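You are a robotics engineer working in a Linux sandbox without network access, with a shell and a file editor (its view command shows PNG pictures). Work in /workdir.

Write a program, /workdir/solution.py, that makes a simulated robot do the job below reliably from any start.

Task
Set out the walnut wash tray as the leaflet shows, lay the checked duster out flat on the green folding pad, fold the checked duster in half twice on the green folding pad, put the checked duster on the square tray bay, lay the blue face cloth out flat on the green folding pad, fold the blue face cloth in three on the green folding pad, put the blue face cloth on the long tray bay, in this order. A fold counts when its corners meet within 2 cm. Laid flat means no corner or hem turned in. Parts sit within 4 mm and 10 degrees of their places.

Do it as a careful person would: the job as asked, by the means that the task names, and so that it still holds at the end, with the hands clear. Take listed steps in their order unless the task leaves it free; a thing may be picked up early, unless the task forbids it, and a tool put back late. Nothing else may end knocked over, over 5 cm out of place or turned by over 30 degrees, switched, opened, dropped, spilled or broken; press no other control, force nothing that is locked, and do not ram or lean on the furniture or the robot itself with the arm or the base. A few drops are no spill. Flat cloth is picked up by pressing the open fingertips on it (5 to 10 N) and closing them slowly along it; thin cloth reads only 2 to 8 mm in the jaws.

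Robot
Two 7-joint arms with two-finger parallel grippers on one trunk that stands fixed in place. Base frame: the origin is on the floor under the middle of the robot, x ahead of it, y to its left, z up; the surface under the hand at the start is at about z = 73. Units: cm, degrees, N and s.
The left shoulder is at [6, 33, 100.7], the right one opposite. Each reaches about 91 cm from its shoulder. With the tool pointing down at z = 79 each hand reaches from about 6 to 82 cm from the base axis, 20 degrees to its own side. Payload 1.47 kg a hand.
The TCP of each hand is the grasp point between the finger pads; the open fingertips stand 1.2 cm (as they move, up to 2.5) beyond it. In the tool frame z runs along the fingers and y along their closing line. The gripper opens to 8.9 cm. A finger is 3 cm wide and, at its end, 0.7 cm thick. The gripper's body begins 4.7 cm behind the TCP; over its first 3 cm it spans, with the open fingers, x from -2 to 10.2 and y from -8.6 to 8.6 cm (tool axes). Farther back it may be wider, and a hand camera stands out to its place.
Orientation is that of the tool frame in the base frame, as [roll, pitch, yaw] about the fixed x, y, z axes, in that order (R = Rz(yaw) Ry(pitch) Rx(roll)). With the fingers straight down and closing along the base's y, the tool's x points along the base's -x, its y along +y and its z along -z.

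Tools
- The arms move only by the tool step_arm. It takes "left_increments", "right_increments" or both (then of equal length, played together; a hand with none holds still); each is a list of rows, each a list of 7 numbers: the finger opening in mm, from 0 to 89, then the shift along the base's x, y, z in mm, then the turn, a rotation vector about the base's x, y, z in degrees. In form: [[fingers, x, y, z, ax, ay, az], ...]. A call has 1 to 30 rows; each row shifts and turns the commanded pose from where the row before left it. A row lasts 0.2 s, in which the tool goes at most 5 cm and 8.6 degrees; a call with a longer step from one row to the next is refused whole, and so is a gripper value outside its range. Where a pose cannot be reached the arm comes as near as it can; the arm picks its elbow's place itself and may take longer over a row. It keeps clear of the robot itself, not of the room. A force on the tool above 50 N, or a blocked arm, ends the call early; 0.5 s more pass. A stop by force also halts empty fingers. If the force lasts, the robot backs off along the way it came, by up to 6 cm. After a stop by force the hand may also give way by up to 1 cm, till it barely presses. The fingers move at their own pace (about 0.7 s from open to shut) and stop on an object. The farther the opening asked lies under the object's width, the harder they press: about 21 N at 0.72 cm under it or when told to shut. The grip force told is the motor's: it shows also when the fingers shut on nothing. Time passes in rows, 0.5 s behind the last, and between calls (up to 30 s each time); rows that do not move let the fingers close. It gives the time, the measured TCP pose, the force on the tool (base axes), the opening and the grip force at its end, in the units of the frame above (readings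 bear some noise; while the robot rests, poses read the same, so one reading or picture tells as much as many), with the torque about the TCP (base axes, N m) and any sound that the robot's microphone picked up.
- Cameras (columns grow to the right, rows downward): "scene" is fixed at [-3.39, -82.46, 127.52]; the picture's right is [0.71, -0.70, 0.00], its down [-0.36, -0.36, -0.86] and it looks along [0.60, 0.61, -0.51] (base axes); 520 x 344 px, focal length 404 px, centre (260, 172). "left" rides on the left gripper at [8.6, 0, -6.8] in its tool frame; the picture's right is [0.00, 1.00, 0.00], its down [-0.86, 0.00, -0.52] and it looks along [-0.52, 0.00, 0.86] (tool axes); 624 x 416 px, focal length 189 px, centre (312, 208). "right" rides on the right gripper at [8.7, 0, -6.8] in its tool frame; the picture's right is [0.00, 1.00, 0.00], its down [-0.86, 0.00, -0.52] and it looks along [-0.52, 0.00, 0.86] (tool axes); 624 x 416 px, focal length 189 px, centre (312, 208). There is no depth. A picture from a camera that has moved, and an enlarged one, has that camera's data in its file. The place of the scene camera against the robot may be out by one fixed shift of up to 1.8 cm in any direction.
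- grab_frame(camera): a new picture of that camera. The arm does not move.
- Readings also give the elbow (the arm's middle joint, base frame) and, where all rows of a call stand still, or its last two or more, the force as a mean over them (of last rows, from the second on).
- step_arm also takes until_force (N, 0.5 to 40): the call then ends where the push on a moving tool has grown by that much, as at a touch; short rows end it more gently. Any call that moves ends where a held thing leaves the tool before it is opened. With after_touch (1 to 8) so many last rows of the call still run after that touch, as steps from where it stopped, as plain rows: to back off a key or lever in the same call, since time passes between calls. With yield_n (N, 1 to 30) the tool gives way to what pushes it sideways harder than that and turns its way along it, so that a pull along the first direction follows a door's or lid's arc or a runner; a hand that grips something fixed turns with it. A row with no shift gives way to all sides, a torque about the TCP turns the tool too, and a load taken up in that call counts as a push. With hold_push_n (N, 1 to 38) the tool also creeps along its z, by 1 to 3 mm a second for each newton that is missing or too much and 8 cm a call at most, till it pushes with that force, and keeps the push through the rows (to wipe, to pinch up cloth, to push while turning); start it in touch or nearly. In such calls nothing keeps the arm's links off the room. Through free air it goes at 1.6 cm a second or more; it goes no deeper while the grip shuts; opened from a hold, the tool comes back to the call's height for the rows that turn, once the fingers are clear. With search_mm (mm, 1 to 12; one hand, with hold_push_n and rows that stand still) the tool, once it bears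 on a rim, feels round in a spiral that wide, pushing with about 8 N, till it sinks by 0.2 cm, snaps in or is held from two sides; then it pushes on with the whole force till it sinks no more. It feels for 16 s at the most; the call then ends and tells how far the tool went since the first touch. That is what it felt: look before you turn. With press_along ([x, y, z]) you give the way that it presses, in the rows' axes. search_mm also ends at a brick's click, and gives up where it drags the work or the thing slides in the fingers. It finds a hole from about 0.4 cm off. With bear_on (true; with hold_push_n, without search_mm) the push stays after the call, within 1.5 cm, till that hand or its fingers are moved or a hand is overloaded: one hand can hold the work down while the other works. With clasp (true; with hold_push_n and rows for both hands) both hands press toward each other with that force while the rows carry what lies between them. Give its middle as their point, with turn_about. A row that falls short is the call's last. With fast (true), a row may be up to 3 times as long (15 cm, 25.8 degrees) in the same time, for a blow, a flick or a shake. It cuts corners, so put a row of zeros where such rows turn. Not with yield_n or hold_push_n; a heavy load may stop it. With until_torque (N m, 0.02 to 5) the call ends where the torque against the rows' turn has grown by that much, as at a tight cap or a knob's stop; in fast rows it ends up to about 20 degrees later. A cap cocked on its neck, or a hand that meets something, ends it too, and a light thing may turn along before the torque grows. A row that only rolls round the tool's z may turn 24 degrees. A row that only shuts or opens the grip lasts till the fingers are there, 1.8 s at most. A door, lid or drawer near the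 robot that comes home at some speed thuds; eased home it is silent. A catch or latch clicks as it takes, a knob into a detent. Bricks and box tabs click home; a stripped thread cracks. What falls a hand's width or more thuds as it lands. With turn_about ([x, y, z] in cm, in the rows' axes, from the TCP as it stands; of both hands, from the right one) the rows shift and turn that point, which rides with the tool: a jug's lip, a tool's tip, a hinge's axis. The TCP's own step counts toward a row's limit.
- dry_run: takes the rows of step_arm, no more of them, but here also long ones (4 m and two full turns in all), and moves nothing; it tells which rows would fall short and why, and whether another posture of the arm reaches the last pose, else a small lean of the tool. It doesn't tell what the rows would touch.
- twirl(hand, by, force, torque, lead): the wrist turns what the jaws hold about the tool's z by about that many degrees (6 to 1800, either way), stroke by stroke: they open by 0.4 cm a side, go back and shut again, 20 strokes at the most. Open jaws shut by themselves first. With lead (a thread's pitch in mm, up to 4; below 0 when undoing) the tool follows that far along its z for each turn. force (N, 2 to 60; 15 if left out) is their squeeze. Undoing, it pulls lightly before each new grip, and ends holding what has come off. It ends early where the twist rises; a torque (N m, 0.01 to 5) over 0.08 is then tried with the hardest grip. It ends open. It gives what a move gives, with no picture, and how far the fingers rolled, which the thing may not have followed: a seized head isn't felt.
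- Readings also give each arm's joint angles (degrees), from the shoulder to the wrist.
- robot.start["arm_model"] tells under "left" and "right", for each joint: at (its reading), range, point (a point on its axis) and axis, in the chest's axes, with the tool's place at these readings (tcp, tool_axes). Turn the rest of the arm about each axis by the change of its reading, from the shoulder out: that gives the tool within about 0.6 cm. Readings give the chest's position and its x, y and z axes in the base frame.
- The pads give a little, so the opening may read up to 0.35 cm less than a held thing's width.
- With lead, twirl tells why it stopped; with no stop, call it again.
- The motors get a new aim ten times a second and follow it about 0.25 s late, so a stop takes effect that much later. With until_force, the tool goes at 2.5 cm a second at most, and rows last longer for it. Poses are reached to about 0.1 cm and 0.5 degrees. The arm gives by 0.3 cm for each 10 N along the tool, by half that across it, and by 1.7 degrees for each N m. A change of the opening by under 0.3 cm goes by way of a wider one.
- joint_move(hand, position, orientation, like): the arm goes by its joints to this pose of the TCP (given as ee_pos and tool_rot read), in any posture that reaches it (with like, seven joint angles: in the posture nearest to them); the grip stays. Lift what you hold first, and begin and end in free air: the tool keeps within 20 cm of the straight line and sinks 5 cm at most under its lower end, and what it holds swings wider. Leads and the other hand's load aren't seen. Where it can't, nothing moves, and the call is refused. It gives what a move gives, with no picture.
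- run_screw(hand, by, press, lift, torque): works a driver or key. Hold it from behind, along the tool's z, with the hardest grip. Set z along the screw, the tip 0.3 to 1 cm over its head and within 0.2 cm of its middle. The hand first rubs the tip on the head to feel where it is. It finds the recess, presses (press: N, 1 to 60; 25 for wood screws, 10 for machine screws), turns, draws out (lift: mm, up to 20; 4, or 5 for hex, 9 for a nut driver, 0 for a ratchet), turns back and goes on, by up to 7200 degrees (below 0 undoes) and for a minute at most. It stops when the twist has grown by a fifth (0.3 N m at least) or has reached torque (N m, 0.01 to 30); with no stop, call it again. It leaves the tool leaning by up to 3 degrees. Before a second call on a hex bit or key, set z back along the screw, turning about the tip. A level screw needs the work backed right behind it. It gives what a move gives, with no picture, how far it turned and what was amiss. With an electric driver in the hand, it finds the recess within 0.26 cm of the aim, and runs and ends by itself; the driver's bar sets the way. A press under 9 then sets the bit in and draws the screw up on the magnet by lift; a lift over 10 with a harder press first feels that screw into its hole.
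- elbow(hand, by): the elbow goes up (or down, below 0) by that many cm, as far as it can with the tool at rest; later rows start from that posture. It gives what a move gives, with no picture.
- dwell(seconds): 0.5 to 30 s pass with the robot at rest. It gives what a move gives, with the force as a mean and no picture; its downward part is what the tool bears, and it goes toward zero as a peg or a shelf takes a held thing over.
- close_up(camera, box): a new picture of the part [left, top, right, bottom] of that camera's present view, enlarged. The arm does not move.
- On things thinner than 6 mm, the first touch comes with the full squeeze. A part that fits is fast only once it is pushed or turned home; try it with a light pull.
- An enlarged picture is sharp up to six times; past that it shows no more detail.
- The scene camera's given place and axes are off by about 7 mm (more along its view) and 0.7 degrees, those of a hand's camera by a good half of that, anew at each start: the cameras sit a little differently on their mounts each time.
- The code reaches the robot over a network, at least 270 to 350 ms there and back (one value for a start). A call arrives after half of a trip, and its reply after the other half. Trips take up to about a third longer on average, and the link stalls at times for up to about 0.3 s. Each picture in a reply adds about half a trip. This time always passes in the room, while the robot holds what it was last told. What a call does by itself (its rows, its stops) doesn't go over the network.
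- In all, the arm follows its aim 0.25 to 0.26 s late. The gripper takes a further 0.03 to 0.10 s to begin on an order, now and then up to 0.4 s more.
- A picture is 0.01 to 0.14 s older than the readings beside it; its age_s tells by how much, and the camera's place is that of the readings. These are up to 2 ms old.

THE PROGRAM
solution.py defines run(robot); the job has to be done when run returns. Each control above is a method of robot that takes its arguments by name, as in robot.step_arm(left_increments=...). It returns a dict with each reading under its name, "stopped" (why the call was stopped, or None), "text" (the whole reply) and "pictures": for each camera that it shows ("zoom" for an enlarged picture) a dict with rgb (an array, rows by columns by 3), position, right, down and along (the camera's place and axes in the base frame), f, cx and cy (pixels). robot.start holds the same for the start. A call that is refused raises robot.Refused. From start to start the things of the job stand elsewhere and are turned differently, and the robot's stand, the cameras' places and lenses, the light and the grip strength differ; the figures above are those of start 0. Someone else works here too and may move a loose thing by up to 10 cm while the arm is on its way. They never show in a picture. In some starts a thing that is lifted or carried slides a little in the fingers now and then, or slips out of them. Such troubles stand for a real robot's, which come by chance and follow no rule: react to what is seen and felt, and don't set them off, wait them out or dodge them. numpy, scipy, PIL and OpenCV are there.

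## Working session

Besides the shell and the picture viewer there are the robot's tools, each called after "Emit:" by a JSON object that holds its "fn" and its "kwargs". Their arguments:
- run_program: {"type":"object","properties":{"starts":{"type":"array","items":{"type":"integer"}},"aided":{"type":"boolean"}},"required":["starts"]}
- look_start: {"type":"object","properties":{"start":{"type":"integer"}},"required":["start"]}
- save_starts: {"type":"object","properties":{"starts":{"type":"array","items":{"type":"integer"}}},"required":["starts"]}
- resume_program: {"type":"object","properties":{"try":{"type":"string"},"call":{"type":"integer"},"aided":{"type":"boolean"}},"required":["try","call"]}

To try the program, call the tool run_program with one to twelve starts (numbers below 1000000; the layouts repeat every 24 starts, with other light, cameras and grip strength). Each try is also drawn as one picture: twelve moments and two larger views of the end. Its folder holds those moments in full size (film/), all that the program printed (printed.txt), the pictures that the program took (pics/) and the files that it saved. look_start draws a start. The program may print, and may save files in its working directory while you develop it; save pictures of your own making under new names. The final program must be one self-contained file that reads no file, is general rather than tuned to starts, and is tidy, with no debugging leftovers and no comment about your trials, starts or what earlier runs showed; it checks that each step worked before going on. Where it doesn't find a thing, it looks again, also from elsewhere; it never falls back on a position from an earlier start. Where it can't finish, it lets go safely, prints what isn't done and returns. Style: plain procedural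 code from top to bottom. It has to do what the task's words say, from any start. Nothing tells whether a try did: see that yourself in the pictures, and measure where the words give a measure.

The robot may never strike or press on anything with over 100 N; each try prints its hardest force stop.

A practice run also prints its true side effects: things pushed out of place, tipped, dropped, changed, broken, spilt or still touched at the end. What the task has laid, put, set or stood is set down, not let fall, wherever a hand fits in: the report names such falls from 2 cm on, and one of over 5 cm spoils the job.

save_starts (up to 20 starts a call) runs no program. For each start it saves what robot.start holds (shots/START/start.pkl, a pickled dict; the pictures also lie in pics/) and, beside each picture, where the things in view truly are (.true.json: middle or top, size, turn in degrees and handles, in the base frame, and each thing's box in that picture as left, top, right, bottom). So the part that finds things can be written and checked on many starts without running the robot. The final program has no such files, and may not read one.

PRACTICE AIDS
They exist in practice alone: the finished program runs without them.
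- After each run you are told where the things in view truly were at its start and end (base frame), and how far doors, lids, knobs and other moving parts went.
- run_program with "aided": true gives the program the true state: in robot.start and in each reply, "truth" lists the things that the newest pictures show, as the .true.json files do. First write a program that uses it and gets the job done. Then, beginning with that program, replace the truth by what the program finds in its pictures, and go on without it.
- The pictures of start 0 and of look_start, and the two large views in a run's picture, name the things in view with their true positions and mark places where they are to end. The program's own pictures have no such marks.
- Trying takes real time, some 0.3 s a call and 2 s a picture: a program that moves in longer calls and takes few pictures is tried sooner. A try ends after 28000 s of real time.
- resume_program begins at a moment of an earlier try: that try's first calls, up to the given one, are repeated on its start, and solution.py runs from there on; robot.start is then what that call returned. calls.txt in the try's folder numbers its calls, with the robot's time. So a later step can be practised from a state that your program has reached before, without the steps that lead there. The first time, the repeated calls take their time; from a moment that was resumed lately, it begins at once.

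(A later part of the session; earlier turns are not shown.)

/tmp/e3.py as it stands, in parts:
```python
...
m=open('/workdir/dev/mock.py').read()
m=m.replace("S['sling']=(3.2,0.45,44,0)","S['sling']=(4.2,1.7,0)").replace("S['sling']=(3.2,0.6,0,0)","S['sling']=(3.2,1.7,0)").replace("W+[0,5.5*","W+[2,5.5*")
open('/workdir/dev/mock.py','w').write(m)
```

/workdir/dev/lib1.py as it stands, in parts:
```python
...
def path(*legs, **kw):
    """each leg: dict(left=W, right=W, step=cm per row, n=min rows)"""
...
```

View /workdir/dev/m.png

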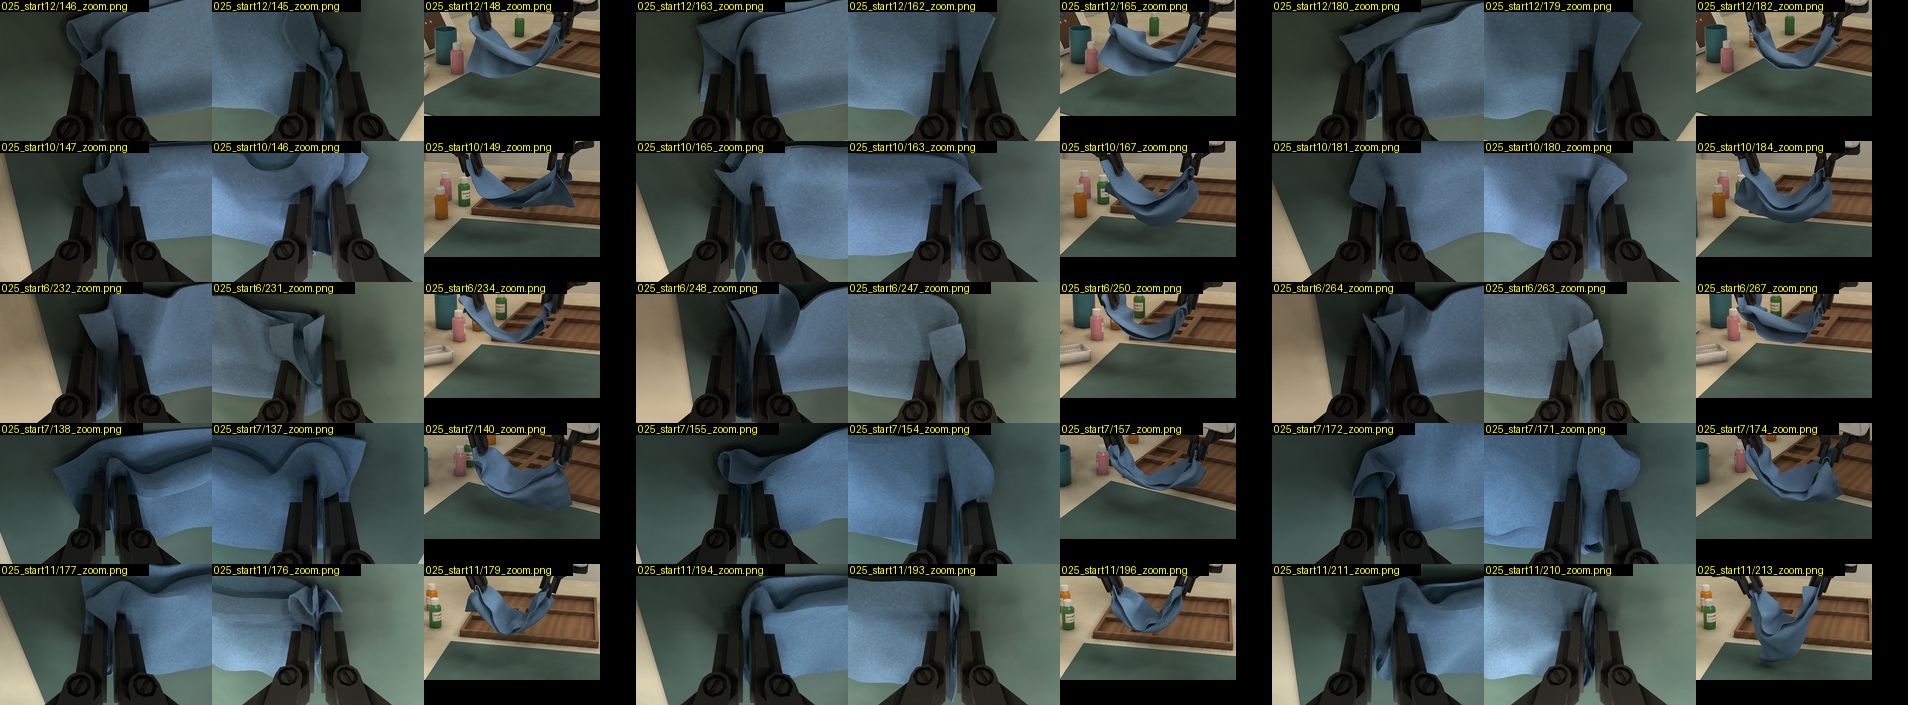

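```bash
cd /workdir; grep -h "mount" runs/026_start{242,255,243}/log.txt | cut -c1-150; grep -h LOOK runs/026_start242/log.txt | awk '$5>745' | sed 's/K \[.*//' | cut -c1-130; grep -h LOOK runs/026_start255/log.txt | awk '$5>626 && $5<650' | sed 's/K \[.*//' | cut -c1-130 | head -14; echo; for s in 240 241 243 244 246 247 250 256 262; do grep -h -B1 " FOLD " runs/026_start$s/log.txt | grep LOOK | sed "s/K \[.*//; s/^/$s /" | cut -c1-130; done
```

```text
26s #7 mount [0.26, -0.15, -0.04, -0.31, 0.08, -0.17, -0.43, 40.5, 8.46, -0.1, 73.2] [160, 112, 126] 0.01
43s #10 mount [0.1, 0.36, 0.25, -0.15, -0.22, 0.22, -0.24, 40.43, 8.32, -0.19, 73.13] [156, 110, 126] 0.01
24s #7 mount [0.76, 0.17, 0.07, -0.21, -0.08, -0.4, -0.5, 50.48, 8.51, 0.18, 73.21] [156, 110, 127] 0.01
43s #10 mount [0.14, 0.03, 0.5, -0.28, 0.04, -0.03, -0.56, 50.43, 8.36, -0.05, 73.16] [160, 110, 126] 0.01
26s #7 mount [0.18, -0.09, -0.03, 0.35, 0.21, -0.02, -0.8, 45.5, -6.44, 0.07, 73.18] [135, 88, 111] 0.01
44s #10 mount [0.2, 0.28, 1.14, -0.28, -0.11, -0.05, -0.19, 45.62, -6.52, 0.08, 73.11] [136, 86, 103] 0.01
1080s #104 LOOK area 768 sides [27.9, 28.2, 27.9, 26.9] gaps [0.8, 0.5, 0.6, 0.1] mid [0.5, -0.0] 
1439s #133 LOOK area 752 sides [27.8, 27.3, 27.4, 27.7] gaps [1.2, 0.4, 2.2, 0.2] mid [3.2, -1.6] 
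1455s #134 LOOK area 751 sides [27.8, 28.1, 27.3, 26.9] gaps [0.4, 2.5, 0.5, 0.4] mid [-2.8, 1.6] 
1470s #135 LOOK area 765 sides [28.0, 28.0, 27.8, 27.3] gaps [0.4, 2.5, 0.3, 0.3] mid [-2.3, 1.4] 
1485s #136 LOOK area 755 sides [27.3, 27.5, 27.7, 27.8] gaps [0.7, 0.2, 2.3, 0.3] mid [-2.2, 1.2] 
1833s #147 LOOK area 766 sides [28.0, 27.8, 27.6, 27.7] gaps [2.3, 0.1, 0.6, 0.5] mid [-1.7, 1.1] 
1851s #148 LOOK area 770 sides [27.8, 28.0, 27.8, 27.7] gaps [2.2, 0.2, 0.4, 0.3] mid [0.2, -0.1] 
1866s #149 LOOK area 768 sides [28.1, 27.9, 27.6, 27.5] gaps [1.9, 0.1, 0.4, 0.2] mid [-2.2, 0.5] 
1918s #151 LOOK area 758 sides [27.9, 27.5, 27.4, 27.8] gaps [2.2, 0.1, 0.9, 0.1] mid [0.5, -0.8] 
1933s #152 LOOK area 763 sides [28.0, 27.5, 27.6, 27.7] gaps [2.2, 0.1, 0.8, 0.3] mid [1.9, -0.4] 
1948s #153 LOOK area 764 sides [28.2, 27.7, 27.5, 27.6] gaps [1.9, 0.2, 0.9, 0.2] mid [-1.7, 0.5] 
1998s #155 LOOK area 770 sides [27.8, 28.1, 27.8, 27.7] gaps [1.3, 0.1, 1.6, 0.2] mid [1.6, 0.3] 
2014s #156 LOOK area 776 sides [27.9, 27.8, 28.0, 28.0] gaps [0.0, 0.7, 0.2, 1.7] mid [-1.0, 0.1] 
2028s #157 LOOK area 772 sides [27.8, 27.6, 28.0, 27.9] gaps [0.1, 0.7, 0.1, 1.5] mid [0.9, -0.1] 
2060s #158 LOOK area 751 sides [26.7, 27.9, 27.7, 27.7] gaps [1.6, 0.1, 1.7, 0.2] mid [0.4, -1.6] 
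2075s #159 LOOK area 770 sides [27.6, 28.0, 28.1, 27.8] gaps [1.4, 0.0, 1.5, 0.4] mid [2.0, -0.4] 
800s #72 LOOK area 647 sides [26.8, 26.3, 22.8, 25.4] gaps [0.3, 0.1, 1.2, 0.1] mid [2.9, -1.1] 
1287s #104 LOOK area 629 sides [25.7, 24.2, 25.9, 24.7] gaps [0.3, 0.5, 0.9, 0.1] mid [2.0, -0.5] 
1335s #106 LOOK area 630 sides [25.5, 24.8, 26.0, 24.4] gaps [0.3, 0.2, 1.4, 0.3] mid [1.9, -0.0] 
1350s #107 LOOK area 636 sides [24.9, 25.8, 24.6, 25.7] gaps [0.1, 1.4, 0.3, 0.2] mid [-1.6, -0.0] 
1367s #108 LOOK area 636 sides [25.6, 24.9, 25.9, 24.6] gaps [0.2, 0.1, 1.4, 0.2] mid [1.4, 0.0] 
1400s #109 LOOK area 630 sides [24.5, 25.6, 24.8, 25.9] gaps [1.5, 0.1, 0.7, 0.3] mid [2.8, 0.8] 
1417s #110 LOOK area 633 sides [24.8, 25.7, 24.4, 25.9] gaps [1.3, 0.2, 0.6, 0.1] mid [-1.8, -0.1] 
1435s #111 LOOK area 638 sides [24.6, 25.9, 24.9, 25.7] gaps [1.3, 0.1, 0.4, 0.1] mid [1.6, -0.0] 
1450s #112 LOOK area 637 sides [26.0, 24.7, 25.7, 24.8] gaps [0.1, 1.4, 0.1, 0.4] mid [-1.6, 0.0] 
1501s #114 LOOK area 635 sides [24.5, 25.7, 24.9, 26.0] gaps [1.4, 0.2, 0.1, 0.2] mid [-1.9, -0.4] 
1517s #115 LOOK area 637 sides [25.9, 24.6, 25.8, 24.8] gaps [0.2, 1.5, 0.1, 0.0] mid [1.8, -0.0] 
1532s #116 LOOK area 638 sides [24.7, 25.7, 24.8, 26.0] gaps [1.5, 0.2, 0.1, 0.2] mid [-1.7, -0.3] 
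1582s #118 LOOK area 630 sides [25.6, 24.3, 26.0, 24.8] gaps [0.3, 0.5, 1.2, 0.3] mid [2.0, 0.1] 
1598s #119 LOOK area 632 sides [24.5, 25.9, 24.7, 25.7] gaps [0.3, 1.2, 0.3, 0.1] mid [-1.8, -0.3] 

240 950s #81 LOOK area 764 sides [27.7, 27.7, 27.5, 27.5] gaps [0.1, 0.1, 0.1, 0.1] mid [-0.9, -0.2] 
240 1205s #98 LOOK area 618 sides [25.8, 24.2, 25.5, 23.9] gaps [0.3, 0.2, 0.2, 0.1] mid [3.2, 0.2] 
240 1643s #132 LOOK area 634 sides [24.9, 25.7, 24.6, 25.6] gaps [0.1, 0.3, 0.3, 0.3] mid [1.3, -0.5] 
241 880s #74 LOOK area 769 sides [27.6, 27.6, 27.8, 27.8] gaps [0.2, 0.1, 0.2, 0.1] mid [1.0, 0.1] 
241 1194s #94 LOOK area 626 sides [25.6, 24.5, 25.6, 24.3] gaps [0.1, 0.1, 0.2, 0.0] mid [1.5, 0.1] 
241 1489s #117 LOOK area 627 sides [24.4, 25.3, 24.7, 25.9] gaps [0.6, 0.9, 0.0, 0.7] mid [1.6, -0.1] 
241 1786s #143 LOOK area 623 sides [25.5, 24.7, 25.4, 24.2] gaps [0.9, 0.1, 0.1, 0.1] mid [-1.8, 0.4] 
243 877s #79 LOOK area 777 sides [27.9, 27.9, 27.9, 27.8] gaps [0.3, 0.0, 0.8, 0.2] mid [-1.2, 0.2] 
243 1264s #108 LOOK area 627 sides [24.1, 25.9, 24.2, 25.9] gaps [0.2, 0.1, 0.2, 0.1] mid [-1.9, -0.4] 
243 1534s #129 LOOK area 620 sides [24.7, 25.4, 24.3, 25.2] gaps [0.8, 0.1, 0.2, 0.3] mid [1.8, 0.6] 
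243 1967s #159 LOOK area 631 sides [25.8, 24.7, 25.7, 24.3] gaps [0.2, 0.4, 0.5, 0.3] mid [-1.1, 0.3] 
244 901s #75 LOOK area 766 sides [27.8, 27.9, 27.6, 27.5] gaps [0.1, 0.4, 0.4, 0.2] mid [-2.2, -0.7] 
244 1166s #95 LOOK area 626 sides [25.6, 24.3, 25.2, 24.9] gaps [0.0, 0.2, 0.3, 0.1] mid [-0.8, -0.5] 
246 845s #75 LOOK area 745 sides [26.9, 27.7, 27.0, 27.5] gaps [0.1, 0.2, 0.4, 0.1] mid [1.1, 0.3] 
246 1126s #98 LOOK area 627 sides [25.4, 24.4, 25.7, 24.5] gaps [0.1, 0.0, 0.1, 0.2] mid [0.6, -0.3] 
246 1570s #129 LOOK area 626 sides [24.6, 25.4, 24.6, 25.5] gaps [0.2, 0.1, 0.2, 0.1] mid [-0.2, 0.1] 
247 1263s #98 LOOK area 770 sides [27.8, 27.7, 27.7, 27.8] gaps [0.3, 0.1, 0.9, 0.0] mid [-0.8, -0.4] 
247 1964s #153 LOOK area 630 sides [25.6, 24.6, 25.6, 24.5] gaps [0.3, 0.1, 0.1, 0.1] mid [-0.7, 0.5] 
250 949s #83 LOOK area 779 sides [27.9, 27.9, 27.9, 28.0] gaps [0.4, 0.3, 0.0, 0.4] mid [1.4, 0.1] 
250 1300s #109 LOOK area 619 sides [24.0, 25.6, 24.3, 25.7] gaps [0.0, 0.5, 0.1, 0.1] mid [-1.4, 0.1] 
250 1495s #124 LOOK area 623 sides [24.3, 25.5, 24.8, 25.4] gaps [0.1, 0.3, 0.4, 0.3] mid [-0.2, -0.9] 
256 989s #79 LOOK area 762 sides [27.6, 28.1, 27.6, 27.3] gaps [0.5, 0.6, 0.2, 0.1] mid [-1.8, -0.8] 
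256 1229s #98 LOOK area 623 sides [25.9, 24.2, 25.2, 24.6] gaps [0.1, 0.2, 0.7, 0.2] mid [1.2, -0.4] 
256 1749s #136 LOOK area 614 sides [24.5, 24.9, 24.0, 25.7] gaps [0.1, 0.0, 0.0, 0.2] mid [-0.4, -0.1] 
256 1980s #155 LOOK area 616 sides [24.9, 24.1, 25.6, 24.8] gaps [0.1, 0.6, 0.1, 0.3] mid [-1.6, -1.0] 
262 780s #74 LOOK area 765 sides [27.7, 27.2, 28.0, 27.8] gaps [0.2, 0.1, 0.3, 0.5] mid [-1.0, -0.5] 
262 1432s #117 LOOK area 765 sides [27.8, 27.4, 27.4, 28.0] gaps [0.4, 0.1, 0.7, 0.1] mid [-1.1, 0.5] 
262 1771s #143 LOOK area 632 sides [24.5, 25.7, 24.6, 25.7] gaps [0.5, 0.1, 0.2, 0.1] mid [-1.5, -0.0] 
```

```bash
cd /workdir; python3 - <<'E'
import glob,cv2,numpy as np,os
def F(r,s): return sorted(glob.glob(f'runs/{r:03d}_start{s}/pics/*.png'),key=lambda f:(int(os.path.basename(f).split('_')[0]),f))
T=[]
for s,n in [(242,135),(242,148),(242,156),(242,159),(255,107),(255,111),(255,116),(255,134)]:
    im=cv2.imread(F(26,s)[n-1]); h,w=im.shape[:2]; c=im[int(h*.08):int(h*.92),int(w*.2):int(w*.8)]; c=cv2.resize(c,(480,448),interpolation=cv2.INTER_CUBIC)
    c=np.clip((c.astype(float)-30)*1.5,0,255).astype(np.uint8); cv2.putText(c,f'{s}#{n}',(2,14),0,0.5,(0,255,255),1); T.append(c)
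print(im.shape)
cv2.imwrite('dev/m.png',np.vstack([np.hstack(T[:4]),np.hstack(T[4:])]))
E
grep -h "LOOK\|hem\|RELAY" runs/026_start255/log.txt | sed -n '/^1287s/,/^1660s/p' | sed 's/sides.*gaps/gaps/' | cut -c1-200
```

```text
(416, 624, 3)
1287s #104 LOOK area 629 gaps [0.3, 0.5, 0.9, 0.1] mid [2.0, -0.5] K [(14, 13, 92, 0.5), (-11, 12, 89, 0.7), (-9, -14, 93, 1.0), (14, -13, 104, 1.3)]
1287s #104 hem (2.3, [[-11.0, 12.0], [-9.0, -14.0]])
1287s #104 RELAY
1319s #105 LOOK area 599 gaps [0.3, 0.1, 1.5, 0.3] mid [-2.7, 0.5] K [(9, 14, 89, 0.5), (-15, 13, 85, 1.0), (-14, -13, 62, 3.0), (8, -12, 111, 1.6)]
1335s #106 LOOK area 630 gaps [0.3, 0.2, 1.4, 0.3] mid [1.9, -0.0] K [(14, 13, 95, 0.7), (-10, 13, 90, 0.8), (-10, -13, 81, 1.1), (13, -13, 121, 2.4)]
1350s #107 LOOK area 636 gaps [0.1, 1.4, 0.3, 0.2] mid [-1.6, -0.0] K [(11, 13, 95, 0.7), (-14, 13, 90, 0.7), (-14, -13, 80, 1.1), (9, -13, 120, 2.3)]
1367s #108 LOOK area 636 gaps [0.2, 0.1, 1.4, 0.2] mid [1.4, 0.0] K [(14, 13, 92, 0.6), (-11, 13, 89, 0.9), (-11, -13, 83, 0.8), (12, -13, 127, 2.9), (14, -11, 131, 3.3)]
1367s #108 hem (1.9, [[-11.0, 13.0], [-11.0, -13.0]])
1367s #108 VRELAY
1400s #109 LOOK area 630 gaps [1.5, 0.1, 0.7, 0.3] mid [2.8, 0.8] K [(15, 13, 97, 0.9), (-8, 15, 90, 0.5), (-10, -9, 131, 2.7), (-8, -12, 132, 3.2), (14, -13, 90, 0.7)]
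1417s #110 LOOK area 633 gaps [1.3, 0.2, 0.6, 0.1] mid [-1.8, -0.1] K [(10, 13, 97, 0.7), (-14, 13, 89, 0.5), (-15, -11, 139, 3.4), (-13, -13, 123, 2.6), (10, -13, 93, 0.7)]
1435s #111 LOOK area 638 gaps [1.3, 0.1, 0.4, 0.1] mid [1.6, -0.0] K [(14, 13, 92, 0.6), (-11, 13, 90, 0.5), (-11, -11, 133, 3.2), (-9, -13, 126, 2.8), (14, -13, 92, 0.6)]
1450s #112 LOOK area 637 gaps [0.1, 1.4, 0.1, 0.4] mid [-1.6, 0.0] K [(11, 13, 92, 0.5), (-14, 13, 91, 0.6), (-14, -11, 140, 3.5), (-12, -13, 123, 2.7), (11, -13, 92, 0.8)]
1450s #112 hem (1.8, [[11.0, -13.0], [11.0, 13.0]])
1450s #112 RELAY
1484s #113 LOOK area 616 gaps [0.2, 1.6, 0.3, 0.1] mid [2.4, -0.5] K [(15, 13, 87, 0.5), (-10, 12, 89, 0.6), (-9, -12, 134, 2.8), (-7, -14, 130, 3.0), (15, -13, 82, 1.1)]
1501s #114 LOOK area 635 gaps [1.4, 0.2, 0.1, 0.2] mid [-1.9, -0.4] K [(11, 12, 89, 0.4), (-14, 13, 91, 0.6), (-14, -11, 137, 3.3), (-13, -13, 126, 2.7), (10, -14, 89, 1.0)]
1517s #115 LOOK area 637 gaps [0.2, 1.5, 0.1, 0.0] mid [1.8, -0.0] K [(14, 13, 88, 0.4), (-10, 13, 93, 0.7), (-10, -11, 132, 2.9), (-8, -13, 132, 3.3), (14, -13, 86, 1.2)]
1532s #116 LOOK area 638 gaps [1.5, 0.2, 0.1, 0.2] mid [-1.7, -0.3] K [(11, 12, 88, 0.5), (-14, 13, 92, 0.7), (-14, -11, 140, 3.1), (-12, -13, 126, 2.7), (10, -14, 87, 1.0)]
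1532s #116 hem (1.8, [[10.0, -14.0], [11.0, 12.0]])
1532s #116 VRELAY
1566s #117 LOOK area 605 gaps [0.4, 0.4, 1.6, 0.3] mid [-2.8, 0.1] K [(9, 13, 95, 0.8), (-15, 12, 92, 0.8), (-15, -13, 92, 0.6), (7, -13, 127, 2.9), (9, -11, 139, 3.5)]
1582s #118 LOOK area 630 gaps [0.3, 0.5, 1.2, 0.3] mid [2.0, 0.1] K [(14, 13, 95, 0.7), (-11, 13, 88, 0.7), (-9, -13, 94, 0.9), (13, -13, 117, 2.8)]
1598s #119 LOOK area 632 gaps [0.3, 1.2, 0.3, 0.1] mid [-1.8, -0.3] K [(11, 12, 94, 0.6), (-14, 13, 86, 0.8), (-14, -13, 90, 0.6), (9, -14, 116, 2.8)]
1615s #120 LOOK area 632 gaps [0.4, 1.4, 0.3, 0.1] mid [1.5, 0.3] K [(14, 13, 95, 0.8), (-11, 14, 88, 0.7), (-11, -12, 93, 0.8), (12, -13, 128, 3.0), (14, -11, 126, 3.1)]
1615s #120 hem (2.1, [[-11.0, 14.0], [-11.0, -12.0]])
1615s #120 RELAY
1649s #121 LOOK area 620 gaps [0.1, 0.5, 1.6, 0.4] mid [-2.4, 0.6] K [(8, 14, 96, 0.8), (-15, 13, 81, 1.4), (-14, -13, 92, 0.7), (9, -12, 127, 3.0), (11, -10, 132, 3.3)]
1668s #122 LOOK area 636 gaps [0.2, 0.3, 1.2, 0.2] mid [1.5, -0.0] K [(13, 13, 94, 0.6), (-11, 13, 84, 1.2), (-10, -13, 95, 0.6), (13, -13, 123, 3.1)]
1683s #123 LOOK area 638 gaps [0.3, 1.2, 0.2, 0.1] mid [-1.6, -0.1] K [(11, 13, 94, 0.6), (-14, 13, 86, 1.0), (-14, -13, 94, 0.6), (9, -13, 116, 2.8)]
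1700s #124 LOOK area 638 gaps [0.3, 1.4, 0.2, 0.2] mid [1.3, 0.0] K [(14, 13, 95, 0.6), (-11, 13, 87, 0.8), (-11, -13, 93, 0.6), (12, -13, 131, 3.2), (14, -11, 128, 3.0)]
1700s #124 hem (1.7, [[-11.0, 13.0], [-11.0, -13.0]])
1700s #124 VRELAY
1734s #125 LOOK area 625 gaps [1.5, 0.4, 0.7, 0.3] mid [2.6, 0.8] K [(15, 13, 97, 0.9), (-9, 14, 92, 0.5), (-10, -10, 128, 2.7), (-8, -12, 133, 3.0), (13, -13, 95, 0.6)]
1750s #126 LOOK area 634 gaps [1.4, 0.4, 0.6, 0.1] mid [-1.8, 0.0] K [(10, 13, 97, 0.8), (-14, 13, 91, 0.5), (-14, -11, 132, 3.1), (-12, -13, 128, 2.9), (10, -13, 97, 0.7)]
1766s #127 LOOK area 638 gaps [1.4, 0.2, 0.0, 0.1] mid [1.4, 0.0] K [(14, 13, 85, 0.7), (-11, 13, 90, 0.5), (-11, -11, 135, 3.4), (-9, -13, 129, 2.8), (14, -13, 91, 0.6)]
1780s #128 LOOK area 636 gaps [1.3, 0.2, 0.2, 0.1] mid [-2.0, -0.4] K [(11, 12, 86, 0.7), (-14, 13, 91, 0.5), (-15, -11, 136, 3.4), (-13, -13, 125, 2.6), (10, -13, 92, 0.6)]
1780s #128 hem (1.6, [[10.0, -13.0], [11.0, 12.0]])
1780s #128 RELAY
1814s #129 LOOK area 612 gaps [0.3, 1.5, 0.3, 0.1] mid [2.5, -0.5] K [(14, 13, 85, 0.6), (-10, 12, 91, 0.5), (-9, -12, 135, 3.1), (-7, -14, 127, 2.8), (15, -13, 82, 1.0)]
1830s #130 LOOK area 634 gaps [1.3, 0.2, 0.1, 0.1] mid [-1.6, -0.5] K [(11, 12, 86, 0.5), (-14, 13, 91, 0.5), (-14, -11, 137, 3.2), (-12, -13, 124, 2.7), (10, -14, 88, 0.9)]
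1845s #131 LOOK area 637 gaps [0.1, 1.4, 0.2, 0.1] mid [1.8, -0.2] K [(14, 13, 85, 0.6), (-11, 13, 89, 0.6), (-11, -11, 132, 2.7), (-8, -13, 131, 2.9), (14, -13, 89, 0.9)]
1860s #132 LOOK area 637 gaps [1.4, 0.2, 0.1, 0.1] mid [-1.5, -0.2] K [(11, 13, 87, 0.6), (-14, 13, 91, 0.6), (-14, -11, 136, 3.1), (-12, -13, 127, 2.9), (11, -13, 88, 1.0)]
1860s #132 hem (2.0, [[11.0, -13.0], [11.0, 13.0]])
1860s #132 VRELAY
1895s #133 LOOK area 613 gaps [0.3, 1.4, 0.3, 0.3] mid [-2.5, -0.3] K [(10, 12, 93, 0.6), (-15, 13, 88, 0.7), (-15, -13, 95, 0.6), (7, -13, 131, 3.0), (9, -12, 132, 3.3)]
1911s #134 LOOK area 628 gaps [0.2, 0.8, 1.1, 0.2] mid [1.7, -0.3] K [(14, 13, 94, 0.6), (-11, 12, 86, 0.8), (-9, -13, 99, 0.9), (13, -13, 124, 3.4), (14, -12, 125, 3.6)]
1928s #136 far hem [14.0, 13.9]
1950s #137 LOOK area 223 gaps [0.2, 0.1, 0.4, 0.3] mid [1.8, -6.0] K [(14, -2, 94, 0.8), (-11, -2, 90, 0.3), (-11, -10, 91, 0.4), (15, -10, 84, 1.0)]
2004s #142 LOOK area 211 gaps [0.1, 1.0, 0.8, 0.5] mid [-0.5, -46.0] K [(11, -42, 104, 2.0), (-11, -41, 126, 4.0), (-13, -42, 102, 2.4), (-13, -49, 92, 1.0), (12, -50, 85, 0.8)]
```

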